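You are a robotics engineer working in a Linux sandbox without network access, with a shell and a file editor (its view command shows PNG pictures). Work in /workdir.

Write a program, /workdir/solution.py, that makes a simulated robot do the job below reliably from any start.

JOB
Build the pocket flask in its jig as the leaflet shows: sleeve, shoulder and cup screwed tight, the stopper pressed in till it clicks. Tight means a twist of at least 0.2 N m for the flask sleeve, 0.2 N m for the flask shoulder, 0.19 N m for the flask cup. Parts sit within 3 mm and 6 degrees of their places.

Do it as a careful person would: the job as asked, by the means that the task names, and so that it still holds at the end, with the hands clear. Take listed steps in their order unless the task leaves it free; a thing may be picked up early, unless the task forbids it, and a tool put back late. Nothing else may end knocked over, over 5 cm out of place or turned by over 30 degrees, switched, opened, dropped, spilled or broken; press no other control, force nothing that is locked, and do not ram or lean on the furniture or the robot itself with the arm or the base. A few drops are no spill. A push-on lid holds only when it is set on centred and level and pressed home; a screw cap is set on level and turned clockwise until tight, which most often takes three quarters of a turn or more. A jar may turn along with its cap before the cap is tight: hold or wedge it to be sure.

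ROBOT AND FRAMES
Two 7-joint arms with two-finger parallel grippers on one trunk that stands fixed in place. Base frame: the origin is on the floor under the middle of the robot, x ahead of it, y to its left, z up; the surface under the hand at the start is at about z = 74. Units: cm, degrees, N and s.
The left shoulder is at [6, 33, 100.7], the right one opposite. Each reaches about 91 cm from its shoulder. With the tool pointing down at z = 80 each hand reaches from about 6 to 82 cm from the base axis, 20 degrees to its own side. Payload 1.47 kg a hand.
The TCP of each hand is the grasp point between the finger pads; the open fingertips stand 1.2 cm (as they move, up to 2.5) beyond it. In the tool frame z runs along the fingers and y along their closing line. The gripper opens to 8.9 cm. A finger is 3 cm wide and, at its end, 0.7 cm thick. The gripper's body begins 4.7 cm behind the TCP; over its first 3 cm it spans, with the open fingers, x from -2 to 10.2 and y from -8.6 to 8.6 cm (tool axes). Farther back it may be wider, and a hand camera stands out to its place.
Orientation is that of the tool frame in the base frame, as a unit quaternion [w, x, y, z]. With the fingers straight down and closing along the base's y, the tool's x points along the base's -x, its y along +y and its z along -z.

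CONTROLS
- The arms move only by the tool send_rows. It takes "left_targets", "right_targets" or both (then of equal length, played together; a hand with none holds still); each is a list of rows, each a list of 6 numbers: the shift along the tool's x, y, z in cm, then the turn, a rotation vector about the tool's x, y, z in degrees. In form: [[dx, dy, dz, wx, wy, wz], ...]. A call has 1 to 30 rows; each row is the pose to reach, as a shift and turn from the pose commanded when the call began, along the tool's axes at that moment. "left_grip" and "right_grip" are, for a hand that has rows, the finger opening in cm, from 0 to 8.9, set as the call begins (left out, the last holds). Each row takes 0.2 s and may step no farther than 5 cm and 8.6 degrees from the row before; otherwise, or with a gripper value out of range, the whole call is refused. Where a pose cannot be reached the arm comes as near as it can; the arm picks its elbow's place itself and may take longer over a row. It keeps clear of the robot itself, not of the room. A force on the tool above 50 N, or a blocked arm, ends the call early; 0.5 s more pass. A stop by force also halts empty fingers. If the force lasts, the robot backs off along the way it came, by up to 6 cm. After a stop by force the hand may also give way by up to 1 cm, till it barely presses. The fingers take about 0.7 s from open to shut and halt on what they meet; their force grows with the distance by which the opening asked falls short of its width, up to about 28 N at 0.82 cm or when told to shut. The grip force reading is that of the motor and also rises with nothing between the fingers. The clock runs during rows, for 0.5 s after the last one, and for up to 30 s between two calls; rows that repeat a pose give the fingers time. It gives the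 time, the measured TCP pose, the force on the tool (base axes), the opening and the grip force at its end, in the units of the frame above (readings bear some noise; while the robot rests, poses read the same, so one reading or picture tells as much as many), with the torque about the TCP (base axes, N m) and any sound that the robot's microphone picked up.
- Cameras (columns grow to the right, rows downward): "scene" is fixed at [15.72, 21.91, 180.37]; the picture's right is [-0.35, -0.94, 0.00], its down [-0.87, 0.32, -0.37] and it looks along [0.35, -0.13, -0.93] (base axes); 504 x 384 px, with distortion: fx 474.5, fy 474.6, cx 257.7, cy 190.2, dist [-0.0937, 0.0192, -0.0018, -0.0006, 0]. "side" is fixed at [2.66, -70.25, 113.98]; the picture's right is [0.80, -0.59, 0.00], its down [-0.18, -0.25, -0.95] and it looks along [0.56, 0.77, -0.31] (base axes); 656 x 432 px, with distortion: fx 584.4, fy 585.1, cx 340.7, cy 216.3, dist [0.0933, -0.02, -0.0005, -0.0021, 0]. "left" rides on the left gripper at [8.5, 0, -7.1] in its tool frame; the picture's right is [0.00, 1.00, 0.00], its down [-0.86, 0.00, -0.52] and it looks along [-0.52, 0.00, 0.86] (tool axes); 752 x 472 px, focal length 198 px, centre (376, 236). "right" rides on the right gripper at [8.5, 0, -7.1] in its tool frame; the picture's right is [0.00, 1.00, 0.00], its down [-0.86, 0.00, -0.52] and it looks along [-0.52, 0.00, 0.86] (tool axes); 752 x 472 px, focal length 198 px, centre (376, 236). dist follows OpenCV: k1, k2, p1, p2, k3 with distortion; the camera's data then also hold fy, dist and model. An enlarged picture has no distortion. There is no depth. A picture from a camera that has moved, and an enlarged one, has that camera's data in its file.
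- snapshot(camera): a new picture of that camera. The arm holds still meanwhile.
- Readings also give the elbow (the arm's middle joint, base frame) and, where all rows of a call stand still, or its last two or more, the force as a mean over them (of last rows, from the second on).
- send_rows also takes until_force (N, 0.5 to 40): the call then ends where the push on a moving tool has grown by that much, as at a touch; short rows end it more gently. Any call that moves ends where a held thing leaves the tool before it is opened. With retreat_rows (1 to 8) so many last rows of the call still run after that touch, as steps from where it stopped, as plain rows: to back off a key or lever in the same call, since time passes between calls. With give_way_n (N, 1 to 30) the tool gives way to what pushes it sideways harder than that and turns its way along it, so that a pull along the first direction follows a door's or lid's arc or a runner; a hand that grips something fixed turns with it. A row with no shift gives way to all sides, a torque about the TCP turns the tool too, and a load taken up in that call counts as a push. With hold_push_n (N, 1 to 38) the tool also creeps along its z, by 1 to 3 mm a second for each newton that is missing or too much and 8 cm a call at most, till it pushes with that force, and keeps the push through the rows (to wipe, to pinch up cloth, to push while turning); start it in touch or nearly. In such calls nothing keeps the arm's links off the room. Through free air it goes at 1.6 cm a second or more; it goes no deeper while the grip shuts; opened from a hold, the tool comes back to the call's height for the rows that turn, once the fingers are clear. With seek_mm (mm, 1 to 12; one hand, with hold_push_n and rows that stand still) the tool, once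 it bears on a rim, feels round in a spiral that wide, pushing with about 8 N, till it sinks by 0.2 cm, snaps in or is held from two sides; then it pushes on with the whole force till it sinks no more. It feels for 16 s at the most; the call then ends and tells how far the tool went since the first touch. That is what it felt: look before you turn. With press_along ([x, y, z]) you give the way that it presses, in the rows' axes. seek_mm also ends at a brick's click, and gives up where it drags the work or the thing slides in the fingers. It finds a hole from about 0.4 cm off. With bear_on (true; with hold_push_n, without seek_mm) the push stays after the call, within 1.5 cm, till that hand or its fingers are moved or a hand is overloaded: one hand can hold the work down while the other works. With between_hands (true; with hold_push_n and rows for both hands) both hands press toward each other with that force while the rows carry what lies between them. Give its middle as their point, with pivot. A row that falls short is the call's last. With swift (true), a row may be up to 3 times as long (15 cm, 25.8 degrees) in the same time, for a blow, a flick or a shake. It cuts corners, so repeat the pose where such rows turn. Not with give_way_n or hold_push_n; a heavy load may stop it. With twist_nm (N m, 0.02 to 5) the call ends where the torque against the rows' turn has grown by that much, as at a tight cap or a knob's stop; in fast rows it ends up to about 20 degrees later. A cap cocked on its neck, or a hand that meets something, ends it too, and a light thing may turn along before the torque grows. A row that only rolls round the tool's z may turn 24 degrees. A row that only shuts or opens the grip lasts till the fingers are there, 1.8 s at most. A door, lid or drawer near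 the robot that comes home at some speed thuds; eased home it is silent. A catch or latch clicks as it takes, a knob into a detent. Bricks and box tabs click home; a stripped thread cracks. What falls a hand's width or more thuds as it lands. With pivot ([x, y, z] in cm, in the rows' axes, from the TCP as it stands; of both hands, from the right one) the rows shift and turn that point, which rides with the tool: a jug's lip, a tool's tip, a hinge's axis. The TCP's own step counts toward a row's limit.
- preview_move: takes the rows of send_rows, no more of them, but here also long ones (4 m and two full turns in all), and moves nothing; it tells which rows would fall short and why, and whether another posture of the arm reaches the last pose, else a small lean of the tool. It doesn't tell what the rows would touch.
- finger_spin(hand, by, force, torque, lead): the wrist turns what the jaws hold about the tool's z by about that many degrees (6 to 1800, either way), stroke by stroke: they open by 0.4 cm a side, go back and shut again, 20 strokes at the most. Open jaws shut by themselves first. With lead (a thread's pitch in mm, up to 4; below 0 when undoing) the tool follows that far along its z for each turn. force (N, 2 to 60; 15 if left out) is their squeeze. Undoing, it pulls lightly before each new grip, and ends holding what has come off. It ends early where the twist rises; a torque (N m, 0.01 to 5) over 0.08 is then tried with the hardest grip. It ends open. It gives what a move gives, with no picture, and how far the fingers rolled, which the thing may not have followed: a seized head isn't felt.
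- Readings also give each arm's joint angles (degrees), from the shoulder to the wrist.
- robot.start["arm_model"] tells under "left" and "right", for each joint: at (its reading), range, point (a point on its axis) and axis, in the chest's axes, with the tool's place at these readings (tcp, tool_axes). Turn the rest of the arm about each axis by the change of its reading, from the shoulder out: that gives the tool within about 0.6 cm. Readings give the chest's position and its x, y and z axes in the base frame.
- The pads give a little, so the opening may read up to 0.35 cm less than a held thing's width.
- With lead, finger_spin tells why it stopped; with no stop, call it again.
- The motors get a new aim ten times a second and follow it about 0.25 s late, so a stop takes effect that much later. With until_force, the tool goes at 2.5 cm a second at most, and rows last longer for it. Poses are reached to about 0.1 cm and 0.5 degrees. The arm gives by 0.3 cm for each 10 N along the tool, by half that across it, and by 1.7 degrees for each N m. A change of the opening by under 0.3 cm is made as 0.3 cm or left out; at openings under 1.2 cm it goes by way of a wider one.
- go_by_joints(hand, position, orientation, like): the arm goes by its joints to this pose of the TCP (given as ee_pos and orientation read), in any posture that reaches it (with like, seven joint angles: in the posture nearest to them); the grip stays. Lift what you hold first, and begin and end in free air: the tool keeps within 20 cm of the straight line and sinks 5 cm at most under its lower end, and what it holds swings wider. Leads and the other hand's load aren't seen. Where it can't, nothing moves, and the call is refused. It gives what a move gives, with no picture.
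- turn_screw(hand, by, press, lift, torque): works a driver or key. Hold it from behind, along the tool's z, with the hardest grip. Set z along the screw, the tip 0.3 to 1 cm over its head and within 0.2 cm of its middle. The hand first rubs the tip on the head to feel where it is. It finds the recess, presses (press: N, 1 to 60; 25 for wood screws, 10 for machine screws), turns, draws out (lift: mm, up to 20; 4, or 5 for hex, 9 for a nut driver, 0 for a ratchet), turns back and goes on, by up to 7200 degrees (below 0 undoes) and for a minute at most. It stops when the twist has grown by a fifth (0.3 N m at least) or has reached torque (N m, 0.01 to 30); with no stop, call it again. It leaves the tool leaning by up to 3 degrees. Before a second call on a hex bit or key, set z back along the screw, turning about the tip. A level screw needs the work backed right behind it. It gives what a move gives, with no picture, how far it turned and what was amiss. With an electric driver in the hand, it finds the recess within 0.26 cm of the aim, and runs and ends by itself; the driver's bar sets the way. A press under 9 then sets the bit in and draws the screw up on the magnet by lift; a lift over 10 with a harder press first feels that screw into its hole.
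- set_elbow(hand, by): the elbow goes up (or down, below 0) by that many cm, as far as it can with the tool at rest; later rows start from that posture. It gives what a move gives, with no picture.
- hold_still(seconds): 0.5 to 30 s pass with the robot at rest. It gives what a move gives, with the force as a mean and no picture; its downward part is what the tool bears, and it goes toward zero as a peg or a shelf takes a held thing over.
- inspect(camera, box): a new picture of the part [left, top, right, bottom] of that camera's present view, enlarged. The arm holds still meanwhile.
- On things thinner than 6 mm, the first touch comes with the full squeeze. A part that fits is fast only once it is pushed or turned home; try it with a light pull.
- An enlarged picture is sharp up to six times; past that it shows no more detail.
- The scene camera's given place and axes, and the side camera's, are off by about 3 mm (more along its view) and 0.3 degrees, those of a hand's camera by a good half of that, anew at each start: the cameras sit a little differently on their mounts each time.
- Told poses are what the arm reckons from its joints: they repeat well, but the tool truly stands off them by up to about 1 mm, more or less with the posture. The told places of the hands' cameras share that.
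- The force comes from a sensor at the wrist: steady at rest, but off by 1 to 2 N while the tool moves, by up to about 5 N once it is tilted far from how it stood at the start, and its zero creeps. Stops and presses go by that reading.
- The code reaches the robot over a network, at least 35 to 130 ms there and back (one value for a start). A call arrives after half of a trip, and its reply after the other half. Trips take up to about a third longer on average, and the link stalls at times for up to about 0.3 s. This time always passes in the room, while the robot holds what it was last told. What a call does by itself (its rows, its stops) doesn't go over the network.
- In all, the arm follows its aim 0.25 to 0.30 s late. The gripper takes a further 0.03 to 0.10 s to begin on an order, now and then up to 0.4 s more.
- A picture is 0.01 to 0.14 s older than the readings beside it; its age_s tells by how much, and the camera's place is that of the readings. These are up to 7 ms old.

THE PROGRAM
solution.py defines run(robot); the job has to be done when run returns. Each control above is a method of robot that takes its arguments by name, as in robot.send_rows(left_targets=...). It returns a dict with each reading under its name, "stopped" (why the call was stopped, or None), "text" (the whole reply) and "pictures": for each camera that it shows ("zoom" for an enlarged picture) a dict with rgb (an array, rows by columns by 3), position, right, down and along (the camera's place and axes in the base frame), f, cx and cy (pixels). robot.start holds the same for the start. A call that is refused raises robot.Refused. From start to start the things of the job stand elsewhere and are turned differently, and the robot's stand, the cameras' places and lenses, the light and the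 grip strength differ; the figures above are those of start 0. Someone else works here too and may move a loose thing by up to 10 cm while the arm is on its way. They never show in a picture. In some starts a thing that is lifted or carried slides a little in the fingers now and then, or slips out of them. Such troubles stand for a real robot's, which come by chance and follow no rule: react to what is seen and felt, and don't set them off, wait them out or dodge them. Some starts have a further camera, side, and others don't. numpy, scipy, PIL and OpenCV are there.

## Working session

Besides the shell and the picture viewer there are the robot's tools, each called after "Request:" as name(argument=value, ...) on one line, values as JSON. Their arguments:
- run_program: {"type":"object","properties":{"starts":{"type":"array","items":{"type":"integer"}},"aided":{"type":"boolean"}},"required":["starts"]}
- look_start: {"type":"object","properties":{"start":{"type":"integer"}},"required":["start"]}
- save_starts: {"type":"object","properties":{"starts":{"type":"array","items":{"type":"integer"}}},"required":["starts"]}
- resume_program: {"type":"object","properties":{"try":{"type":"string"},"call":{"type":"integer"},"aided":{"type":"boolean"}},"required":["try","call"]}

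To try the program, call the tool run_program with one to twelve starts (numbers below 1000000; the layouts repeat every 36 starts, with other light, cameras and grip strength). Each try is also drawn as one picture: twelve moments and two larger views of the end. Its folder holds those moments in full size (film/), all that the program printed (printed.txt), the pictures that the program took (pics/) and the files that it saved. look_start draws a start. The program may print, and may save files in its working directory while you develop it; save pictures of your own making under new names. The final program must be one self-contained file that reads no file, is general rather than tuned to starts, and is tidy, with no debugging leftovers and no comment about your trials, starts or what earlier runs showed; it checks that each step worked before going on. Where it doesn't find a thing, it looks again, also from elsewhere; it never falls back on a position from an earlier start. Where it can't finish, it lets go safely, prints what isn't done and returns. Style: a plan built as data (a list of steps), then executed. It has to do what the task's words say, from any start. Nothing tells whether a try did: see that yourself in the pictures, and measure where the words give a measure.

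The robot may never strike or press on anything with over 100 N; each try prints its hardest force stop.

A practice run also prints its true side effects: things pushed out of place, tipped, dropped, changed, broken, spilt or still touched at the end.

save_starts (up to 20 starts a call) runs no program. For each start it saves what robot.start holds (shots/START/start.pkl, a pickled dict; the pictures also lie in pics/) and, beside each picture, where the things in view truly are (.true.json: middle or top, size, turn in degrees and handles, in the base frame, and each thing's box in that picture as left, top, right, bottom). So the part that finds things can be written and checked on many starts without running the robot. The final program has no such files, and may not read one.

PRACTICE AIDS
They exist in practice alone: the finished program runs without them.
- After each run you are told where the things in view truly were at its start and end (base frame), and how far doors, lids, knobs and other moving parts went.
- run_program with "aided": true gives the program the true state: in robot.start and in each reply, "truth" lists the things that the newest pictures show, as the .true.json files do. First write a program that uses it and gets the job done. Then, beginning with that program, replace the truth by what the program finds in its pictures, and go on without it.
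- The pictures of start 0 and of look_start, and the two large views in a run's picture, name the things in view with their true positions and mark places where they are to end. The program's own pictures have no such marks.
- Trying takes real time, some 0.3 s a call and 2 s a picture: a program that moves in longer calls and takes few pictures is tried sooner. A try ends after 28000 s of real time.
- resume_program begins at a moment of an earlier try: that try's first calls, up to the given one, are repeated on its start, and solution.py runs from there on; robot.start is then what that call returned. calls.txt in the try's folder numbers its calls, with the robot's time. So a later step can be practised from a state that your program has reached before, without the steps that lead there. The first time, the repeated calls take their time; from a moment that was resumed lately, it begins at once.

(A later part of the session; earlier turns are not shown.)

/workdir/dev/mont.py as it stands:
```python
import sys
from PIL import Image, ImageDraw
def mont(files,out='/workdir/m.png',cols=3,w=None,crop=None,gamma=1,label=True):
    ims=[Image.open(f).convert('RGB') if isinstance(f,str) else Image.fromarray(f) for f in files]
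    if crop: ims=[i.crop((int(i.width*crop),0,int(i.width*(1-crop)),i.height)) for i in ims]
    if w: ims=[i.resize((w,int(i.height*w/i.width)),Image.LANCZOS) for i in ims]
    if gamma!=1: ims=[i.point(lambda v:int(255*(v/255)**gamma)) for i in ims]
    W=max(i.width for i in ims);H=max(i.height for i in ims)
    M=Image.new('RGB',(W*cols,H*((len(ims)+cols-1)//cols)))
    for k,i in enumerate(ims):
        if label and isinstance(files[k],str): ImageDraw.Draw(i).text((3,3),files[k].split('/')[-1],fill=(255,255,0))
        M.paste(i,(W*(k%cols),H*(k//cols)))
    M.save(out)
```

```bash
cd /workdir; ls runs | tail -12; cat dev/sk.py dev/sk2.py; cut -c1-200 runs/019_start74/log.txt | head -150
```

```text
018_start59
018_start60
018_start62
018_start65
018_start69
018_start71
019_start101
019_start105
019_start73
019_start74
019_start84
019_start95
import sys
from lib import *
def lk(f):
    p,items=loadkeep(f)
    if isinstance(p.rgb,str): p.rgb=pickle.load(open(os.path.join(os.path.dirname(f),p.rgb),'rb'))[0]
    return p,items
if __name__=='__main__':
    ims=[]
    for pat in sys.argv[1:]:
        for f in sorted(glob.glob('/workdir/runs/'+pat)):
            p,items=lk(f); im=draw(p,items[:1]); cv2.putText(im,f.split('/')[-2][4:]+' '+f.split('/')[-1][:-4],(4,16),0,.55,(255,255,0),1); ims.append(im)
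    mont(ims,cols=2)
from sk import *
ims=[]
for pat in sys.argv[1:]:
    for f in sorted(glob.glob('/workdir/runs/'+pat)):
        p,items=lk(f); a=draw(p,items[:1]); b=draw(p,[]); a[:,376:]=b[:,376:]; im=np.ascontiguousarray(a[:,126:626]); cv2.putText(im,f.split('/')[-2][9:]+' '+f.split('/')[-1][:-4],(4,16),0,.5,(255,255,0),1); ims.append(im)
mont(ims,cols=3)
SURVEY [66.6 -6. ] wall 53.4 rack -49.0 leaflet 21.6 ring 0.67 cushi 0.50 stand 0.49 liner 0.45 sleev 0.41 cup 0.40 peg 0.40 ring 0.39 seal 0.39 ring 0.38 shoul 0.35 stopp 0.34 sprin 0.32 beake 0.32 f
    ring[69.2  3.8 74.6] cushi[52.6 15.2 75.1] liner[ 50.4 -11.6  80.2] sleev[76.8 21.  76.9][-0.8  0.6  0. ] cup[ 62.8 -27.8  76. ] ring[ 72.4 -29.8  76.2] seal[ 49.6 -16.6  74.4] shoul[ 70.6 -15.2  
    fit k001_039_sleeves_end_sight_sleeve moved [ 0.163  0.019 -0.202] tilt 0.7 yaw 145.7 match 0.72
 [39 105s] end 0.6 0.72 0.18
 [39 105s] TROUBLE flask foot the flask sleeve is not where it was seen
SURVEY [66.6 -6. ] wall 53.4 rack -49.0 leaflet 21.6 ring 0.69 cushi 0.52 liner 0.43 cup 0.38 ring 0.37 seal 0.35 beake 0.34 shoul 0.33 sprin 0.33 stopp 0.30 foot 0.29 sleev 0.26
    ring[69.2  3.8 74.6] cushi[52.6 15.2 75.1] liner[ 50.6 -11.6  80.2] cup[ 62.8 -27.8  76. ] ring[ 72.4 -29.8  76.2] seal[ 49.6 -16.8  74.4] beake[ 58.  -18.6  75.3] shoul[ 70.6 -15.2  76. ] sprin[ 
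    fit k002_074_sleeves_end_sight_sleeve moved [ 0.067 -0.117 -0.179] tilt 0.2 yaw 146.8 match 0.68
 [74 192s] end 0.6 0.68 0.16
    fit k003_077_glass_liner_sight_loose moved [-0.031  0.014  0.   ] tilt 0.0 yaw 0.6 match 0.73
    fit k004_081_jig_calibrate moved [0.015 0.024 0.012] tilt 0.0 yaw -0.3 match 0.99
    fit k005_084_jig_calibrate moved [-0.049  0.028  0.013] tilt 0.0 yaw -0.2 match 0.86
    fit k006_088_jig_calibrate moved [ 0.102  0.068 -0.172] tilt 0.0 yaw -0.1 match 1.00
    fit k007_091_jig_calibrate moved [-0.025 -0.055 -0.186] tilt 0.0 yaw -0.0 match 0.96
 [91 257s] way flask foot left [  1.931   8.     90.    100.   ] [66.422 -6.018 75.2  ]
    fit k008_094_flask_foot_sight_loose moved [-0.002  0.03   0.   ] tilt 0.0 yaw 0.0 match 0.95
 [97 274s] grip 5.76 28.3 [ 0.07 -0.11  0.58]
    fit k009_101_flask_foot_sight_held moved [-0.005 -0.067  0.013] tilt 0.0 yaw 10.1 match 0.54
    fit k010_101_flask_foot_sight_held moved [-0.025  0.072 -0.028] tilt 0.9 yaw 10.1 match 0.86
    fit k011_101_foots_hexagon_sight_held moved [0. 0. 0.] tilt 0.0 yaw 10.1 match 0.00
    fit k012_102_jig_sight_mark moved [-0.023 -0.013  0.   ] tilt 0.0 yaw -0.0 match 0.96
 [104 287s] put [-0.028 -0.021  2.185] [0.5 0.6 0.8]
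 [105 289s] firm [ 0.09  -0.04   2.177] [ 0.3 -0.2  0.4]
 [107 295s] seek [0.825 0.945 2.158] [0.1 0.1 1.5] None
    fit k013_111_flask_foot_sight_held moved [ 0.002 -0.016  0.016] tilt 0.0 yaw 9.9 match 0.86
    fit k014_111_foots_hexagon_sight_held moved [0. 0. 0.] tilt 0.0 yaw 9.9 match 0.00
    fit k015_112_jig_sight_mark moved [0.009 0.01  0.   ] tilt 0.0 yaw -0.0 match 0.95
 [114 305s] put [ 0.046 -0.039  2.196] [0.7 0.  1.2]
 [115 307s] firm [ 0.026 -0.039  2.196] [0.2 0.5 1.4]
 [117 315s] seek [0.177 0.991 2.196] [ 0.5 -0.1  1.4] None
    fit k016_121_flask_foot_sight_held moved [ 0.003 -0.023  0.026] tilt 0.0 yaw 10.1 match 0.82
    fit k017_121_foots_hexagon_sight_held moved [0. 0. 0.] tilt 0.0 yaw 10.1 match 0.00
    fit k018_122_jig_sight_mark moved [-0.024 -0.01   0.   ] tilt 0.0 yaw -0.0 match 0.95
 [124 327s] put [-0.011 -0.047  2.242] [0.4 0.4 1.1]
 [125 329s] firm [ 0.108 -0.036  2.212] [0.9 0.2 1.3]
 [127 339s] seek [0.963 0.629 2.173] [-0.1  0.1  1.1] None
 [128 341s] TROUBLE flask foot it does not go down to its seat
    fit k019_131_flask_foot_sight_held moved [-0.034 -0.034 -0.008] tilt 0.0 yaw -50.1 match 0.63
    fit k020_131_flask_foot_sight_held moved [ 0.053  0.045 -0.071] tilt 0.8 yaw -50.1 match 0.92
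    fit k021_131_foots_hexagon_sight_held moved [0. 0. 0.] tilt 0.0 yaw -50.1 match 0.00
    fit k022_139_flask_foot_sight_on_jig moved [ 0.001 -0.134 -0.109] tilt 1.2 yaw -0.0 match 0.18
 [139 373s] check [ 0.274  0.142 -0.259] 1.2 0.18
    fit k023_142_flask_foot_sight_on_jig moved [ 0.033 -0.191  0.176] tilt 2.8 yaw 0.0 match 0.15
 [142 387s] check [ 0.305 -0.266  0.024] 2.8 0.15
SURVEY [66.422 -6.018] wall 53.8 rack -49.2 leaflet 21.8 ring 0.68 cushi 0.52 cup 0.44 liner 0.44 ring 0.41 seal 0.36 stopp 0.35 beake 0.35 shoul 0.34 foot 0.30 sprin 0.26 sleev 0.24
    ring[69.2  3.8 74.6] cushi[52.4 15.2 75.1] cup[ 62.8 -27.8  76. ] liner[ 50.6 -11.6  80.2] ring[ 72.6 -29.8  76.2] seal[ 49.6 -16.8  74.4] stopp[ 52.  -26.   75.3] beake[ 58.  -18.8  75.3] shoul[ 
    fit k024_183_sleeves_end_sight_sleeve moved [ 0.001 -0.049 -0.104] tilt 0.2 yaw 146.8 match 0.75
 [183 497s] end 0.6 0.75 0.15
    fit k025_186_glass_liner_sight_loose moved [-0.035  0.008  0.   ] tilt 0.0 yaw 0.0 match 0.69
 [186 508s] way flask foot left [  1.931   8.     90.    100.   ] [66.422 -6.018 75.2  ]
    fit k026_189_flask_foot_sight_loose moved [-0.021  0.011  0.   ] tilt 0.0 yaw 0.0 match 0.92
 [192 524s] grip 5.71 28.2 [-0.02 -0.08  0.69]
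    fit k027_196_flask_foot_sight_held moved [-0.009 -0.01   0.012] tilt 0.0 yaw 10.3 match 0.83
    fit k028_196_foots_hexagon_sight_held moved [0. 0. 0.] tilt 0.0 yaw 10.3 match 0.00
    fit k029_197_jig_sight_mark moved [ 0.017 -0.001  0.   ] tilt 0.0 yaw -0.0 match 0.94
 [199 535s] put [ 0.037 -0.02   2.161] [-0.2  0.3  0.7]
 [200 537s] firm [ 0.062 -0.055  2.152] [0.  0.  1.2]
 [202 553s] seek [-0.822  0.25   2.142] [-0.4  0.2  1.5] None
    fit k030_206_flask_foot_sight_held moved [ 0.002  0.036 -0.076] tilt 0.0 yaw 10.2 match 0.53
    fit k031_206_flask_foot_sight_held moved [-0.023  0.094  0.003] tilt 1.4 yaw 10.3 match 0.87
    fit k032_206_foots_hexagon_sight_held moved [0. 0. 0.] tilt 0.0 yaw 10.3 match 0.00
    fit k033_207_jig_sight_mark moved [0.006 0.023 0.   ] tilt 0.0 yaw -0.0 match 0.96
 [209 566s] put [ 0.011 -0.006  2.169] [ 0.  -0.1  1.2]
 [210 567s] firm [-0.024 -0.     2.168] [-0.2  0.2  1.5]
 [212 577s] seek [-0.965 -0.822  2.183] [-0.2 -0.2  1.7] None
    fit k034_216_flask_foot_sight_held moved [ 0.003 -0.079  0.015] tilt 0.0 yaw 10.1 match 0.60
    fit k035_216_flask_foot_sight_held moved [-0.017  0.044  0.057] tilt 1.1 yaw 10.1 match 0.86
    fit k036_216_foots_hexagon_sight_held moved [0. 0. 0.] tilt 0.0 yaw 10.1 match 0.00
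    fit k037_217_jig_sight_mark moved [ 0.008 -0.02   0.   ] tilt 0.0 yaw -0.0 match 0.98
 [219 589s] put [-0.004 -0.048  2.192] [0.1 0.5 1.9]
 [220 591s] firm [ 0.051 -0.043  2.171] [0.9 0.4 1.5]
 [222 600s] seek [-0.674 -0.628  2.193] [0.5 0.3 2.2] None
 [223 602s] TROUBLE flask foot it does not go down to its seat
    fit k038_226_flask_foot_sight_held moved [-0.    -0.008  0.012] tilt 0.0 yaw -49.8 match 0.92
    fit k039_226_foots_hexagon_sight_held moved [0. 0. 0.] tilt 0.0 yaw -49.8 match 0.00
    fit k040_234_flask_foot_sight_on_jig moved [-0.079  0.024  0.055] tilt 2.2 yaw -0.1 match 0.18
 [234 634s] check [-0.27   0.207 -0.096] 2.2 0.18
    fit k041_237_flask_foot_sight_on_jig moved [ 0.085 -0.186  0.158] tilt 3.2 yaw 0.0 match 0.17
 [237 647s] check [ 0.275 -0.269  0.006] 3.2 0.17
SURVEY [66.422 -6.018] wall 53.8 rack -49.2 leaflet 21.8 ring 0.66 cushi 0.51 cup 0.44 seal 0.43 liner 0.42 ring 0.42 beake 0.36 stopp 0.35 shoul 0.35 sprin 0.30 foot 0.27 sleev 0.27
    ring[69.2  3.8 74.6] cushi[52.4 15.2 75.1] cup[ 62.8 -27.8  76. ] seal[ 49.6 -16.8  74.4] liner[ 50.6 -11.6  80.2] ring[ 72.6 -29.8  76.2] beake[ 58.  -18.8  75.3] stopp[ 52.  -26.   75.3] shoul[ 
    fit k042_277_sleeves_end_sight_sleeve moved [-0.005 -0.039 -0.088] tilt 0.2 yaw 146.8 match 0.73
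 [277 751s] end 0.6 0.73 0.17
 [277 751s] TROUBLE flask foot the flask sleeve is not where it was seen
SURVEY [66.422 -6.018] wall 53.8 rack -49.2 leaflet 21.8 ring 0.69 cushi 0.52 liner 0.43 ring 0.41 cup 0.40 seal 0.35 beake 0.34 shoul 0.34 sprin 0.32 stopp 0.30 foot 0.27 sleev 0.19
    ring[69.2  3.8 74.6] cushi[52.4 15.2 75.1] liner[ 50.6 -11.6  80.2] ring[ 72.6 -29.8  76.2] cup[ 62.8 -27.8  76. ] seal[ 49.6 -16.8  74.4] beake[ 58.  -18.8  75.3] shoul[ 70.6 -15.2  76. ] sprin[ 
    fit k043_313_sleeves_end_sight_sleeve moved [-0.    -0.048  0.001] tilt 0.3 yaw 146.7 match 0.36
 [313 840s] end 0.5 0.36 0.1
    fit k044_316_sleeves_end_sight_sleeve moved [-0.205 -0.242  0.019] tilt 1.4 yaw -33.6 match 0.62
 [316 850s] end 34.8 0.62 0.0
    fit k045_318_glass_liner_sight_loose moved [-0.024  0.012  0.   ] tilt 0.0 yaw 0.0 match 0.67
 [318 855s] way flask foot right [  0.616   0.    120.    120.   ] [66.422 -6.018 75.2  ]
    fit k046_322_flask_foot_sight_loose moved [0.026 0.01  0.   ] tilt 0.0 yaw -0.2 match 0.94
 [325 880s] grip 5.81 22.9 [-0.08 -1.2   0.9 ]
    fit k047_329_flask_foot_sight_held moved [ 0.003  0.022 -0.071] tilt 0.0 yaw -0.2 match 0.88
    fit k048_329_foots_hexagon_sight_held moved [ 0.063 -0.094  0.204] tilt 0.0 yaw -8.9 match 1.00
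    fit k049_330_jig_sight_mark moved [-0.013 -0.014  0.   ] tilt 0.0 yaw -0.0 match 0.81
 [332 895s] put [0.015 0.017 1.179] [ 0.5 -1.   0.7]
    fit k050_335_flask_foot_sight_on_jig moved [-0.02   0.037 -0.047] tilt 0.1 yaw 0.0 match 0.94
 [335 898s] check [-0.017  0.036 -0.047] 0.1 0.94
 [336 898s] TRUTH after flask foot [66.5, -6.0, 76.8] 150.0 tilt 0 [75.2, 78.4]
 [336 898s] way foot spring right [  4.523  22.    180.    160.   ] [66.422 -6.018 76.8  ]
    fit k051_339_foot_spring_sight_loose moved [-0.01  -0.024  0.   ] tilt 0.0 yaw -0.0 match 0.89
 [342 914s] grip 2.09 26.6 [ 0.   -1.39  0.91]
    fit k052_346_foot_spring_sight_held moved [-0.005  0.001  0.003] tilt 0.0 yaw -19.9 match 0.90
    fit k053_347_flask_foot_sight_mark moved [0.015 0.004 0.   ] tilt 0.0 yaw 0.0 match 0.98
 [349 930s] put [ 0.033 -0.082  3.466] [-0.07 -1.07  0.88]
    fit k054_352_foot_spring_sight_on_jig moved [-0.05   0.034 -0.134] tilt 2.3 yaw 0.0 match 0.92
 [352 933s] check [-0.088 -0.047 -0.135] 2.3 0.92
 [353 933s] TRUTH after foot spring [66.4, -6.1, 77.6] 175.0 tilt 0 [76.8, 78.4]
 [353 933s] way liner cushion left [ 0.781  0.    60.    60.   ] [66.422 -6.018 78.   ]
    fit k055_357_liner_cushion_sight_loose moved [0.006 0.011 0.   ] tilt 0.0 yaw 0.0 match 0.99
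 [360 956s] grip 0.77 27.4 [-0.26  0.08  0.47]
    fit k056_363_liner_cushion_sight_held moved [-0.102 -0.086  0.07 ] tilt 0.0 yaw -0.2 match 0.93
    fit k057_364_flask_foot_sight_mark moved [0.017 0.02  0.   ] tilt 0.0 yaw 0.0 match 0.92
 [366 964s] put [-0.023 -0.056  4.441] [0.1 0.2 0.3]
 [367 966s] firm [-0.003 -0.087  4.448] [-2.43  1.66  9.8 ]
 [368 981s] seek [-0.394  0.06   4.084] [-1.07  0.13  7.66] stopped in row 5 (left hand): it sank and bears again, or is held from two sides; the commanded pose is now the measured one
    fit k058_371_liner_cushion_sight_on_jig moved [0.012 0.005 0.014] tilt 0.2 yaw 0.5 match 0.96
 [371 984s] check [-0.187 -0.041  0.014] 0.2 0.96
 [372 984s] TRUTH after liner cushion [66.4, -6.0, 79.1] 99.0 tilt 0 [78.0, 80.2]
 [372 984s] way glass liner right [ 0.56  0.   80.   80.  ] [66.422 -6.018 78.85 ]
    fit k059_376_glass_liner_sight_loose moved [ 0.018 -0.03   0.   ] tilt 0.0 yaw -1.1 match 0.82
 [379 1012s] grip 4.51 22.4 [ 0.15 -1.19  0.68]
    fit k060_382_glass_liner_sight_held moved [ 0.    -0.037  0.   ] tilt 0.0 yaw -1.1 match 0.56
    fit k061_382_glass_liner_sight_held moved [-0.002 -0.09  -0.011] tilt 0.4 yaw -1.1 match 0.57
    fit k062_383_liner_cushion_sight_mark moved [0.021 0.004 0.   ] tilt 0.0 yaw 0.0 match 0.89
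 [385 1022s] put [-0.125 -0.008  4.9  ] [ 0.  -1.   0.3]
    fit k063_388_glass_liner_sight_on_jig moved [-0.047 -0.04  -0.014] tilt 0.3 yaw 0.0 match 0.83
 [388 1025s] check [-0.128 -0.018 -0.014] 0.3 0.83
 [389 1025s] TRUTH after glass liner [66.4, -6.0, 85.1] 141.0 tilt 0 [78.9, 91.4]
 [389 1025s] way spacer ring left [  3.322 -15.    260.    280.   ] [66.422 -6.018 88.7  ]
    fit k064_394_spacer_ring_sight_loose moved [-0.005  0.078  0.   ] tilt 0.0 yaw 1.2 match 0.81
 [397 1056s] grip 5.23 23.1 [0.3  0.15 1.22]
    fit k065_400_spacer_ring_sight_held moved [ 0.029 -0.041 -0.032] tilt 0.0 yaw 21.0 match 0.87
    fit k066_401_glass_liner_sight_mark moved [0.008 0.018 0.   ] tilt 0.0 yaw 0.0 match 0.76
 [403 1067s] put [-0.017  0.04  14.729] [0.2 0.3 1.8]
    fit k067_406_spacer_ring_sight_on_jig moved [-0.035  0.006 -0.015] tilt 1.3 yaw 0.0 match 0.77
 [406 1070s] check [-0.072  0.059 -0.015] 1.3 0.77
 [407 1070s] TRUTH after spacer ring [66.4, -6.0, 89.3] -73.0 tilt 1 [88.7, 90.0]
 [407 1070s] way flask sleeve left [  3.862  85.    325.    260.   ] [56.422 11.982 74.   ]
    fit k068_410_flask_sleeve_sight_loose moved [-0.059 -0.036  0.008] tilt 0.5 yaw 144.8 match 0.49
 [410 1080s] TROUBLE flask sleeve the flask sleeve is not where it was seen
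SURVEY [66.422 -6.018] wall 53.8 rack -49.2 leaflet 21.8 seal 0.63 cup 0.45 ring 0.41 beake 0.36 stopp 0.36 shoul 0.30 sleev 0.16
    seal[ 49.6 -16.8  74.4] cup[ 62.8 -27.8  76. ] ring[ 72.6 -29.8  76.2] beake[ 58.  -18.8  75.3] stopp[ 52.  -26.   75.3] shoul[ 70.6 -15.2  76. ] sleev[74.8 19.2 76.9][-0.6  0.8  0. ]
    fit k069_447_sleeves_end_sight_sleeve moved [ 0.071  0.    -0.041] tilt 0.4 yaw 134.4 match 0.29
 [447 1166s] end 0.2 0.29 0.22
    fit k070_450_sleeves_end_sight_sleeve moved [-0.021 -0.066  0.079] tilt 0.2 yaw -45.8 match 0.35
 [450 1175s] end 27.4 0.35 0.0
 [450 1175s] TROUBLE flask sleeve the flask sleeve is not where it was seen
```

```bash
cd /workdir/dev; python3 sk.py '019_start74/k001*' '019_start74/k068*' '019_start74/k011*' '019_start74/k048*' '019_start74/k043*' '019_start74/k044*'; cat lib.py; cd ..; sed -n 150,260p runs/019_start74/log.txt | cut -c1-220
```

```text
import sys,pickle,json,glob,os,time
for _f in sorted(glob.glob('/workdir/src/[a-y]_*.py')): exec(compile(open(_f).read(),_f,'exec'),globals())
from mont import mont
np.set_printoptions(precision=3,suppress=True,linewidth=200)
def draw(pic,items,gamma=0.75,k=1):
    im=(255*(pic.rgb/255.)**gamma).astype(np.uint8)
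    if k!=1: im=cv2.resize(im,None,fx=k,fy=k,interpolation=cv2.INTER_CUBIC)
    for shape,pose in items:
        pts,_=pic.outline(shape,pose)
        for u in pic.project(pose(pts)): cv2.circle(im,tuple(np.round(((u+.5)*k-.5)*16).astype(int)),12,(255,0,255),-1,cv2.LINE_AA,4)
    return im
def loadpkl(f,opening=8.9):
    z=pickle.load(open(f,'rb')); A=np.array([z['right'],z['down'],z['along']])
    return Picture(z,z['position']-A.T@CAMERA_AXES@CAMERA_AT,opening)
def truth(s):
    T={}
    for f in sorted(glob.glob(f'/workdir/shots/{s}/pics/*.true.json')):
        for t in json.load(open(f))['things']: T[t['name']]=t
    T['glass liner']=T['slim glass liner']
    return T
def loadkeep(f):
    rgb,d,items=pickle.load(open(f,'rb'))
    p=Picture.__new__(Picture); p.__dict__.update(d); p.rgb=rgb; p.tool=Pose(*d['tool']); p._slopes={}
    N={v.name:v for v in globals().values() if isinstance(v,Shape)}
    return p,[(N[n],Pose(a,b)) for n,a,b in items]
 [450 1175s] TROUBLE flask sleeve the flask sleeve is not where it was seen
SURVEY [66.422 -6.018] wall 53.8 rack -49.0 leaflet 21.8 seal 0.63 cup 0.43 ring 0.41 shoul 0.35 beake 0.34 stopp 0.33 sleev 0.16
    seal[ 49.6 -16.8  74.4] cup[ 62.8 -27.8  76. ] ring[ 72.6 -29.8  76.2] shoul[ 70.6 -15.2  76. ] beake[ 58.  -18.8  75.3] stopp[ 52.  -26.   75.3] sleev[76.6 21.  76.9][-0.8  0.6  0. ]
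    fit k071_486_sleeves_end_sight_sleeve moved [-0.024 -0.039 -0.091] tilt 0.2 yaw 146.8 match 0.70
 [486 1262s] end 0.6 0.7 0.12
 [486 1262s] way flask sleeve left [  1.588 105.    145.    117.9  ] [59.287 31.904 76.92 ]
    fit k072_488_flask_sleeve_sight_loose moved [ 0.016  0.062 -0.004] tilt 0.4 yaw 144.8 match 0.76
 [491 1276s] grip 5.88 24.5 [0.57 0.97 1.69]
    fit k073_495_flask_sleeve_sight_held moved [ 0.007  0.006 -0.053] tilt 0.0 yaw 24.5 match 0.66
    fit k074_495_flask_sleeve_sight_held moved [0.008 0.005 0.087] tilt 0.2 yaw -0.5 match 0.68
 [499 1290s] way flask sleeve left [  2.734  65.    117.9   260.   ] [62.422 25.982 74.   ]
    fit k075_501_flask_sleeve_sight_loose moved [-0.013  0.053 -0.038] tilt 0.1 yaw -62.1 match 0.87
 [504 1302s] grip 5.83 27.1 [-1.54  0.18  0.29]
    fit k076_508_flask_sleeve_sight_held moved [ 0.015  0.015 -0.03 ] tilt 0.0 yaw 79.8 match 0.76
 [512 1321s] way flask sleeve left [  4.163  22.    120.    120.   ] [66.422 -6.018 77.4  ]
    fit k077_515_flask_sleeve_sight_loose moved [-0.019  0.051  0.   ] tilt 0.0 yaw 79.7 match 0.82
 [518 1340s] grip 5.88 23.3 [0.56 0.47 2.57]
    fit k078_521_flask_sleeve_sight_held moved [0.025 0.014 0.052] tilt 0.0 yaw 79.9 match 0.37
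    fit k079_521_flask_sleeve_sight_held moved [ 0.14  -0.257  0.108] tilt 1.2 yaw 79.9 match 0.82
    fit k080_522_jig_sight_mark moved [-0.008  0.009  0.   ] tilt 0.0 yaw -0.0 match 0.50
 [527 1362s] put [-0.012 -0.123  3.891] [0.5 1.1 2. ]
 [534 1431s] spin [-0.065  0.112  3.51 ] 525.0 the twist at the wrist rose to the torque asked for [ 0.   -1.24  0.05] None
    fit k081_537_flask_sleeve_sight_on_jig moved [-0.032  0.02  -0.014] tilt 0.2 yaw 0.0 match 0.92
 [537 1434s] check [-0.015 -0.042 -0.014] 0.2 0.92
 [538 1434s] TRUTH after flask sleeve [66.5, -6.0, 84.1] 73.0 tilt 0 [77.4, 90.8]
 [538 1434s] way neck seal right [  0.645   0.    130.    130.   ] [66.422 -6.018 90.75 ]
    fit k082_541_neck_seal_sight_loose moved [-0.015  0.014  0.   ] tilt 0.0 yaw -2.4 match 0.94
 [544 1449s] grip 2.81 1.4 [ 0.17 -1.48  0.95]
    fit k083_547_neck_seal_sight_held moved [-0.001  0.016 -0.107] tilt 0.0 yaw -9.8 match 0.97
    fit k084_548_flask_sleeve_sight_mark moved [-0.003  0.011  0.   ] tilt 0.0 yaw 0.0 match 0.84
 [550 1458s] put [ 0.058 -0.01  17.073] [ 0.1 -1.6  0.1]
    fit k085_553_neck_seal_sight_on_jig moved [-0.041 -0.035  0.028] tilt 9.0 yaw -0.3 match 0.93
 [553 1462s] check [0.069 0.002 0.173] 9.0 0.93
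 [554 1462s] TRUTH after neck seal [66.5, -6.0, 91.4] -164.0 tilt 9 [90.6, 92.2]
 [554 1462s] TROUBLE neck seal it sits askew
 [554 1462s] way neck seal right [  1.018   0.    130.    130.   ] [66.422 -6.018 90.75 ]
 [559 1470s] grip 3.72 22.5 [ 0.12 -1.51  0.31]
 [560 1470s] TROUBLE neck seal stopped in row 3 (right hand): the held thing left the tool; the commanded pose is now the measured one
    fit k086_563_neck_seal_sight_held moved [-0.003  0.023 -0.02 ] tilt 0.0 yaw -47.7 match 0.17
    fit k087_563_neck_seal_sight_held moved [-0.005  0.178 -0.192] tilt 5.6 yaw -45.2 match 0.25
    fit k088_570_neck_seal_sight_on_jig moved [0.026 0.174 0.239] tilt 4.8 yaw -0.0 match 0.56
 [570 1497s] check [-0.125 -0.131  0.235] 13.0 0.96
 [570 1497s] way neck seal right [  0.902   0.    130.    130.   ] [66.422 -6.018 90.75 ]
 [575 1511s] grip 2.81 0.1 [ 0.08 -1.42  1.84]
    fit k089_579_neck_seal_sight_held moved [-0.032 -0.04   0.009] tilt 0.0 yaw -8.1 match 0.16
    fit k090_579_neck_seal_sight_held moved [-0.078  0.153 -0.155] tilt 0.5 yaw -8.0 match 0.32
 [579 1516s] TROUBLE neck seal it does not show between the fingers
    fit k091_582_neck_seal_sight_held moved [0.005 0.03  0.047] tilt 0.0 yaw -48.3 match 0.21
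    fit k092_582_neck_seal_sight_held moved [-0.017 -0.016  0.067] tilt 0.7 yaw -47.6 match 0.24
    fit k093_589_neck_seal_sight_on_jig moved [-0.006  0.02   0.002] tilt 1.9 yaw 0.0 match 0.56
 [589 1543s] check [-0.27  -0.075  0.152] 1.9 0.56
    fit k094_591_neck_seal_sight_on_jig moved [-0.015  0.03  -0.063] tilt 2.1 yaw -0.3 match 0.42
 [591 1551s] check [-0.71  -0.255  0.048] 24.4 0.52
SURVEY [66.422 -6.018] wall 53.8 rack -49.2 leaflet 22.0 ring 0.40 cup 0.39 beake 0.35 shoul 0.32 stopp 0.30 seal 0.13
    ring[ 72.6 -29.8  76.2] cup[ 62.8 -27.8  76. ] beake[ 58.  -18.8  75.3] shoul[ 70.6 -15.2  76. ] stopp[ 52.  -26.   75.3] seal[ 70.  -34.2  75.2]
 [622 1609s] way neck seal right [  8.594   8.    220.    220.   ] [66.422 -6.018 90.75 ]
    fit k095_625_neck_seal_sight_loose moved [-0.006 -0.044  0.   ] tilt 0.0 yaw -0.6 match 0.24
 [625 1637s] TROUBLE neck seal the neck seal is not where it was seen
SURVEY [66.422 -6.018] wall 53.8 rack -49.2 leaflet 21.8 cup 0.43 ring 0.41 stopp 0.34 beake 0.33 shoul 0.28 seal 0.12
    cup[ 62.8 -27.8  76. ] ring[ 72.6 -29.8  76.2] stopp[ 52.  -26.   75.3] beake[ 58.  -18.8  75.3] shoul[ 70.6 -15.2  76. ] seal[62.6 -2.  75.2]
 [659 1697s] way neck seal right [  5.545 -22.    310.    310.   ] [66.422 -6.018 90.75 ]
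    fit k096_663_neck_seal_sight_loose moved [ 0.032 -0.035  0.   ] tilt 0.0 yaw -0.0 match 0.29
 [663 1729s] TROUBLE neck seal the neck seal is not where it was seen
SURVEY [66.422 -6.018] wall 53.8 rack -49.2 leaflet 21.8 cup 0.43 ring 0.41 shoul 0.34 beake 0.33 stopp 0.32 seal 0.11
    cup[ 62.8 -27.8  76. ] ring[ 72.6 -29.8  76.2] shoul[ 70.6 -15.2  76. ] beake[ 58.  -18.8  75.3] stopp[ 52.  -26.   75.3] seal[ 62.6 -10.   75.2]
 [697 1791s] way neck seal left [  6.712 -22.     40.     20.   ] [66.422 -6.018 90.75 ]
    fit k097_702_neck_seal_sight_loose moved [-0.004  0.022  0.   ] tilt 0.0 yaw 0.2 match 0.28
 [702 1828s] TROUBLE neck seal the neck seal is not where it was seen
SURVEY [66.422 -6.018] wall 53.8 rack -49.2 leaflet 21.8 ring 0.41 cup 0.39 beake 0.36 shoul 0.33 stopp 0.25 seal 0.10
    ring[ 72.6 -29.8  76.2] cup[ 62.8 -27.8  76. ] beake[ 58.  -18.8  75.3] shoul[ 70.6 -15.2  76. ] stopp[ 52.  -26.   75.3] seal[ 74.6 -20.   75.2]
 [731 1880s] way neck seal right [ 11.785  15.    260.    260.   ] [66.422 -6.018 90.75 ]
    fit k098_735_neck_seal_sight_loose moved [-0.023  0.013  0.   ] tilt 0.0 yaw 0.0 match 0.28
 [735 1910s] TROUBLE neck seal the neck seal is not where it was seen
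SURVEY [66.422 -6.018] wall 53.8 rack -49.2 leaflet 21.8 cup 0.43 ring 0.41 beake 0.32 shoul 0.30 stopp 0.29 seal 0.09
    cup[ 62.8 -27.8  76. ] ring[ 72.6 -29.8  76.2] beake[ 58.  -18.8  75.3] shoul[ 70.6 -15.2  76. ] stopp[ 52.  -26.   75.3] seal[ 70.2 -20.   75.2]
 [768 1969s] way neck seal right [  9.344   0.    100.    100.   ] [66.422 -6.018 90.75 ]
    fit k099_771_neck_seal_sight_loose moved [-0.093 -0.046  0.   ] tilt 0.0 yaw 0.0 match 0.19
 [771 1995s] TROUBLE neck seal the neck seal is not where it was seen
END
```

View /workdir/m.png

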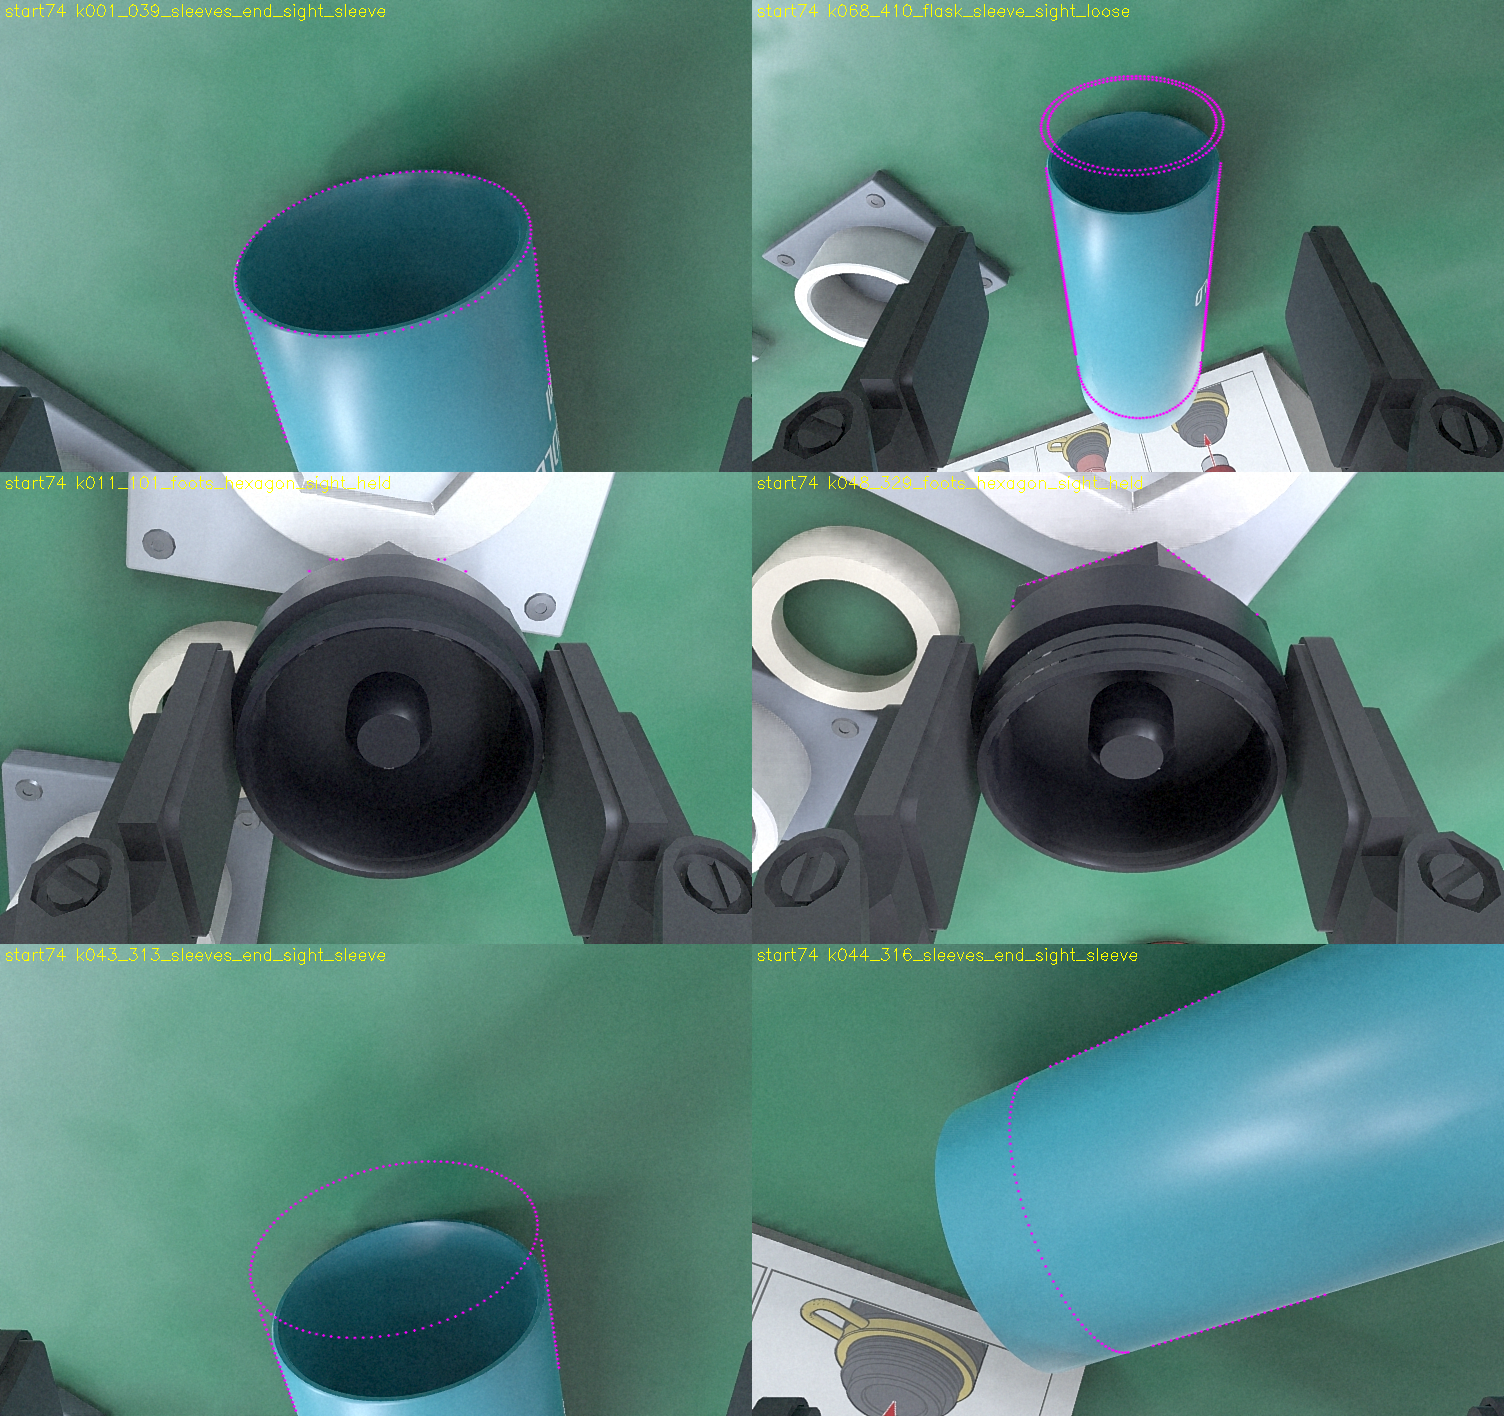

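```bash
cd /workdir; ls dev; ls runs | tr '\n' ' '; grep -il seal runs/0{0,1}*/log.txt | head -40 | tr '\n' ' '; echo; for f in dev/e[1-7].py; do echo "== $f"; grep -n -i "seal" $f | cut -c1-200; done; grep -h " end " runs/01[89]*/log.txt | awk '{print $5,$6}' | sort -k2 -n | tr '\n' ';'
```

```text
base0.py
build.sh
cal.py
cal2.py
col.py
e1.py
e2.py
e3.py
e4.py
e5.py
e6.py
e7.py
e8.py
ed.py
el.py
ends.py
err.py
fit0.py
fit1.py
hooks.py
kin.py
lib.py
m2.png
mock.py
mock_extra.py
mont.py
notes.py
ov.py
prof.py
rz.py
sk.py
sk2.py
spy.py
sv.py
t1.py
t2.py
t3.py
t4.py
t5.py
t6.py
t7.py
t8.py
t9.py
tr.py
tr2.py
v1.py
v10.py
v11.py
v12.py
v13.py
v2.py
v3.py
v4.py
v5.py
v6.py
v7.py
v8.py
v9.py
003_start5 004_start2 005_start5 006_start5 007_start0 008_start11 009_start11 010_start2 011_start13 011_start3 012_start13 012_start3 013_start13 013_start23 013_start3 014_start10 014_start4 014_start7 014_start9 015_start10 015_start16 015_start4 015_start7 016_start10 016_start16 016_start4 016_start7 017_start10 017_start16 017_start7 018_start37 018_start38 018_start48 018_start57 018_start59 018_start60 018_start62 018_start65 018_start69 018_start71 019_start101 019_start105 019_start73 019_start74 019_start84 019_start95 runs/012_start13/log.txt runs/012_start3/log.txt runs/013_start13/log.txt runs/013_start23/log.txt runs/013_start3/log.txt runs/014_start7/log.txt runs/014_start9/log.txt runs/016_start10/log.txt runs/016_start16/log.txt runs/016_start4/log.txt runs/016_start7/log.txt runs/019_start101/log.txt runs/019_start105/log.txt runs/019_start73/log.txt runs/019_start74/log.txt runs/019_start84/log.txt runs/019_start95/log.txt 
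== dev/e1.py
19:        for S,tipz in ((FOOT,1.1),(SPRING,1.0),(CUSHION,1.0),(SPACER,0.3),(SEAL,0.25),(SHOULDER,.8),(RING,.1),(STOPPER,1.4),(BEAKER,1),(CUP,1.5),(LINER,7.5)):
== dev/e2.py
== dev/e3.py
12: Step(SPACER,LINER,14.9,5.2,.3),Step(SLEEVE,SPACER,3.4,5.86,11.4,'screw'),Step(SEAL,LINER,16.9,3.66,.3),Step(SHOULDER,SLEEVE,16.1,5.74,.85,'screw'),
== dev/e4.py
== dev/e5.py
== dev/e6.py
== dev/e7.py
0.35 0.0;0.62 0.0;0.09 0.05;0.27 0.07;0.65 0.07;0.71 0.07;0.72 0.07;0.75 0.07;0.76 0.07;0.76 0.07;0.7 0.08;0.71 0.08;0.76 0.08;0.79 0.08;0.72 0.09;0.36 0.1;0.68 0.1;0.74 0.1;0.67 0.11;0.71 0.11;0.73 0.11;0.7 0.12;0.72 0.13;0.71 0.14;0.75 0.15;0.68 0.16;0.73 0.17;0.72 0.18;0.29 0.22;0.73 0.52;0.91 0.57;0.93 0.57;0.94 0.57;0.89 0.58;0.91 0.58;0.93 0.58;0.93 0.59;0.9 0.6;
```

```bash
cd /workdir; for r in runs/00[3-9]* runs/01[0-7]*; do if grep -qi seal $r/log.txt 2>/dev/null; then echo "== $r"; grep -i -A3 "seal" $r/log.txt | grep -v "fit k" | cut -c1-170 | head -14; fi; done 2>/dev/null | head -150
```

```text
== runs/012_start13
choose neck seal 1.52 right [130. 130.   0.] [51.5    4.061 90.9  ] [0. 0. 1.]
   travel left 12 rows 1 calls h 103 [12.0, -15.3, -15.8, 121.8, -4.1, 73.1, -92.0] [3.5, 35.0, 130.3]
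   travel right 27 rows 1 calls h 103 [19.0, -3.0, 18.5, 153.4, 1.3, 29.7, 86.1] [8.7, -30.3, 130.2]
seal seen [ 0.102 -0.082  0.077] 0.9555555555555556 0.0
 down False [ 0.058 -0.038 -0.014] [0.61 0.39 0.07]
 grip 2.81 1.1 [-0.02  0.11  3.79]
   travel right 13 rows 1 calls h 98 [23.3, 23.6, 19.9, 85.7, -8.1, 72.1, 94.0] [20.21, -24.89, 125.6]
--
 after [ 0.143 -0.632 17.607] 0.47029702970297027 truth {'name': 'neck seal', 'centre': [51.3, 3.8, 91.5], 'size': [3.7, 3.7, 0.9], 'yaw': -163.0, 'tilt': 16, 'foot_top_z
choose flask shoulder 0.59 right [130. 130.   0.] [51.5    4.061 90.1  ] [0. 0. 1.]
   travel right 8 rows 1 calls h 98 [16.9, 22.3, 14.9, 113.5, -7.9, 45.2, 86.5] [20.71, -27.11, 125.88]
shoulder seen [ 0.058 -0.086 -0.028] 0.8046594982078853 0.0
== runs/012_start3
choose neck seal 1.59 right [130. 130.   0.] [51.454 -0.962 90.9  ] [0. 0. 1.]
   travel left 12 rows 1 calls h 108 [40.6, -18.7, -34.1, 122.1, -10.6, 73.9, -79.0] [3.88, 38.7, 129.8]
   travel right 26 rows 1 calls h 103 [9.8, -4.4, 16.2, 155.1, 2.5, 29.1, 73.6] [8.51, -31.11, 130.29]
seal seen [ 0.052 -0.028  0.083] 0.9111111111111111 0.0
 down False [ 0.008 -0.022 -0.   ] [-0.02  0.33 -0.35]
 grip 2.86 1.4 [-1.14  0.    3.77]
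   travel right 16 rows 1 calls h 108 [18.9, 17.3, 20.4, 77.6, -5.9, 86.1, 88.6] [18.1, -26.91, 127.2]
--
 after [-0.083 -0.56  15.932] 0.0 truth {'name': 'neck seal', 'centre': [36.7, -18.4, 74.4], 'size': [3.7, 3.7, 0.9], 'yaw': -50.0, 'tilt': 0, 'foot_top_z': [74.0, 74.9]}
choose flask shoulder 2.18 right [190. 190.  -8.] [51.454 -0.962 90.1  ] [0. 0. 1.]
   travel right 17 rows 1 calls h 108 [9.0, -13.3, 1.3, 155.7, 0.7, 45.7, -0.4] [4.4, -33.1, 130.42]
shoulder seen [ 0.01   0.041 -0.013] 0.7706422018348624 0.0
== runs/013_start13
 [126 325s] way neck seal right [  1.519   0.    130.    130.   ]
TROUBLE the neck seal does not show between the fingers
== runs/013_start23
TROUBLE no way to take the neck seal
== runs/013_start3
 [124 300s] way neck seal right [  1.586   0.    130.    130.   ]
TROUBLE the neck seal does not show between the fingers
== runs/014_start7
 [124 302s] way neck seal right [  1.884   8.    290.    270.   ]
TROUBLE the neck seal does not show between the fingers
== runs/014_start9
 [118 280s] way neck seal right [  0.57   0.   130.   130.  ]
 [130 304s] put False [ 0.156 -0.046 17.292] [ 0.73 -0.69  0.31]
 [133 307s] check [ 0.089 -0.084 16.712] 0.44 free [-0.275 -0.515 16.817] 1.0 0.47
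 [134 307s] TRUTH after neck seal [57.4, 3.1, 91.6] -180.0 tilt 12 [90.6, 92.6]
 [134 307s] way flask shoulder right [  0.703   0.    100.    100.   ]
== runs/016_start10
 [248 594s] way neck seal right [  2.035   8.    240.    240.   ]
 [258 623s] TROUBLE it does not show between the fingers
 [284 674s] way neck seal right [  2.035   8.    240.    240.   ]
 [298 708s] put [ 0.043  0.052 17.128] [0.2 0.3 0. ]
 [301 711s] check [0.074 0.11  0.008] 0.4 0.9
 [302 711s] TRUTH after neck seal [56.6, 14.1, 91.2] 167.0 tilt 0 [90.8, 91.7]
 [302 711s] way flask shoulder right [  1.934   8.    180.    180.   ]
== runs/016_start16
 [172 441s] way neck seal left [  0.598   0.    130.    130.   ]
 [184 467s] put [ 0.054  0.002 17.126] [-0.1 -0.8 -0.3]
 [187 470s] check [0.002 0.043 0.003] 0.4 0.89
 [188 470s] TRUTH after neck seal [66.5, 9.1, 91.2] -114.0 tilt 0 [90.8, 91.7]
 [188 470s] way flask shoulder right [  3.139  15.    260.    220.   ]
== runs/016_start4
 [162 398s] way neck seal right [  1.83  -8.   180.   180.  ]
 [175 430s] put [ 0.068 -0.039 17.26 ] [-0.6  0.4  0.1]
 [178 433s] check [ 0.027 -0.016 -0.044] 0.1 0.94
 [179 433s] TRUTH after neck seal [51.5, -1.0, 91.2] 76.0 tilt 0 [90.8, 91.7]
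 [179 433s] way flask shoulder left [ 0.563  0.    20.    20.   ]
== runs/016_start7
LEFT ['liner cushion', 'glass liner', 'spacer ring', 'flask sleeve', 'neck seal', 'flask shoulder', 'carrying ring', 'flask stopper', 'inner beaker', 'flask cup']
```

```bash
cd /workdir; cat dev/e7.py; grep -n "seal" runs/019_start{73,84}/log.txt | grep -v SURVEY | grep -v "seal\[" | head -30 | cut -c1-190; sed -n 1,12p runs/019_start84/calls.txt; cat dev/tr2.py
```

```text
def run(robot):
    robot=_spy[0]=Spy(robot); s=Builder(robot)
    for arm in s.arms: arm.move(arm.drawn_in(arm.stance.at_height(max(arm.pose.p[2],100)),STRETCH))
    pics=s.look_round(); keep('survey%03d'%s.robot.n,pics,dict(s.robot.truth)); log('ok')
runs/019_start73/log.txt:109: [303 834s] way neck seal right [  5.291 -15.     90.     80.   ] [66.494  4.028 90.75 ]
runs/019_start73/log.txt:110:    fit k049_307_neck_seal_sight_loose moved [0.021 0.041 0.   ] tilt 0.0 yaw -0.8 match 0.94
runs/019_start73/log.txt:112:    fit k050_313_neck_seal_sight_held moved [-0.083 -0.578  0.328] tilt 0.0 yaw -10.6 match 0.35
runs/019_start73/log.txt:113:    fit k051_313_neck_seal_sight_held moved [ 0.017  0.14  -0.078] tilt 0.9 yaw -10.6 match 0.92
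runs/019_start73/log.txt:116:    fit k053_319_neck_seal_sight_on_jig moved [-0.029 -0.019  0.034] tilt 1.0 yaw -0.0 match 0.41
runs/019_start73/log.txt:118:    fit k054_323_neck_seal_sight_on_jig moved [0.028 0.055 0.096] tilt 1.2 yaw 0.1 match 0.41
runs/019_start73/log.txt:120:    fit k055_325_neck_seal_sight_on_jig moved [-0.018 -0.014  0.033] tilt 1.1 yaw 0.1 match 0.48
runs/019_start73/log.txt:122: [326 905s] TRUTH after neck seal [66.7, 4.6, 91.3] 39.0 tilt 42 [89.4, 93.3]
runs/019_start73/log.txt:123: [326 905s] TROUBLE neck seal it does not show on the jig
runs/019_start73/log.txt:124:    fit k056_329_neck_seal_sight_on_jig moved [0.022 0.069 0.064] tilt 1.7 yaw 0.0 match 0.40
runs/019_start73/log.txt:126: [329 915s] way neck seal left [  1.957   8.    100.    100.   ] [66.494  4.028 90.75 ]
runs/019_start73/log.txt:128: [335 932s] TROUBLE neck seal stopped in row 3 (left hand): the held thing left the tool; the commanded pose is now the measured one
runs/019_start73/log.txt:129:    fit k057_338_neck_seal_sight_held moved [ 0.041  0.006 -0.014] tilt 0.0 yaw -52.8 match 0.25
runs/019_start73/log.txt:130:    fit k058_338_neck_seal_sight_held moved [-0.08  -0.094  0.168] tilt 4.6 yaw -52.8 match 0.30
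runs/019_start73/log.txt:131:    fit k059_345_neck_seal_sight_on_jig moved [ 0.021 -0.222 -0.251] tilt 1.8 yaw -0.0 match 0.49
runs/019_start73/log.txt:133:    fit k060_347_neck_seal_sight_on_jig moved [-0.013  0.015 -0.051] tilt 0.7 yaw 0.0 match 0.51
runs/019_start73/log.txt:137: [377 1023s] way neck seal right [  6.434 -22.    320.    330.   ] [66.494  4.028 90.75 ]
runs/019_start73/log.txt:138:    fit k061_381_neck_seal_sight_loose moved [-0.078 -0.009  0.   ] tilt 0.0 yaw 0.0 match 0.31
runs/019_start73/log.txt:139: [381 1055s] TROUBLE neck seal the neck seal is not where it was seen
runs/019_start73/log.txt:142: [414 1116s] way neck seal left [  5.416 -22.     50.     50.   ] [66.494  4.028 90.75 ]
runs/019_start73/log.txt:143:    fit k062_420_neck_seal_sight_loose moved [0.02  0.019 0.   ] tilt 0.0 yaw 0.0 match 0.32
runs/019_start73/log.txt:144: [420 1152s] TROUBLE neck seal the neck seal is not where it was seen
runs/019_start73/log.txt:147: [450 1208s] way neck seal right [  5.758  15.    220.    220.   ] [66.494  4.028 90.75 ]
runs/019_start73/log.txt:148:    fit k063_453_neck_seal_sight_loose moved [ 0.028 -0.021  0.   ] tilt 0.0 yaw 0.0 match 0.19
runs/019_start73/log.txt:149: [453 1235s] TROUBLE neck seal the neck seal is not where it was seen
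runs/019_start73/log.txt:152: [486 1296s] way neck seal left [  6.295 -22.     40.     40.   ] [66.494  4.028 90.75 ]
runs/019_start73/log.txt:153:    fit k064_491_neck_seal_sight_loose moved [-0.032 -0.034  0.   ] tilt 0.0 yaw 0.0 match 0.31
runs/019_start73/log.txt:154: [491 1330s] TROUBLE neck seal the neck seal is not where it was seen
runs/019_start73/log.txt:157: [520 1384s] TROUBLE neck seal the neck seal does not show
runs/019_start73/log.txt:158:    fit k065_527_neck_seal_sight_on_jig moved [ 0.009 -0.129 -0.148] tilt 2.4 yaw 0.0 match 0.42
1 3.8 s send_rows
2 6.4 s go_by_joints
3 13.1 s send_rows
4 17.0 s send_rows
5 19.4 s send_rows
6 19.5 s snapshot
7 20.8 s go_by_joints
8 22.7 s send_rows
9 22.8 s snapshot
10 24.8 s send_rows
11 24.9 s snapshot
12 27.3 s send_rows
import sys,pickle,numpy as np
np.set_printoptions(precision=2,suppress=True,linewidth=220)
def load(run):
    f=open(f'/workdir/runs/{run}/trace.pkl','rb'); out=[]
    while True:
        try: out.append(pickle.load(f))
        except EOFError: return out
if __name__=='__main__':
  T=load(sys.argv[1])
  for n,name,k,d in T[int(sys.argv[2]):int(sys.argv[3])+1]:
    side=k.get('hand') or ('left' if 'left_targets' in k else 'right' if 'right_targets' in k else None)
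    if not side or side+'_ee_pos' not in d: print(n,name); continue
    o={a:b for a,b in k.items() if 'targets' not in a and a not in('hand','position','orientation','like','press_along')}
    print(n,name[:9],side[0],'%.0fs'%d['time_s'],len(k.get(side+'_targets',[])),o,np.array(d[side+'_ee_pos']),'F',np.array(d[side+'_force']),'T',np.array(d[side+'_torque']),'w',d[side+'_gripper_width'],'g',d[side+'_grip_force'],(d['stopped'] or '')[:60],d.get('heard') or '')
```

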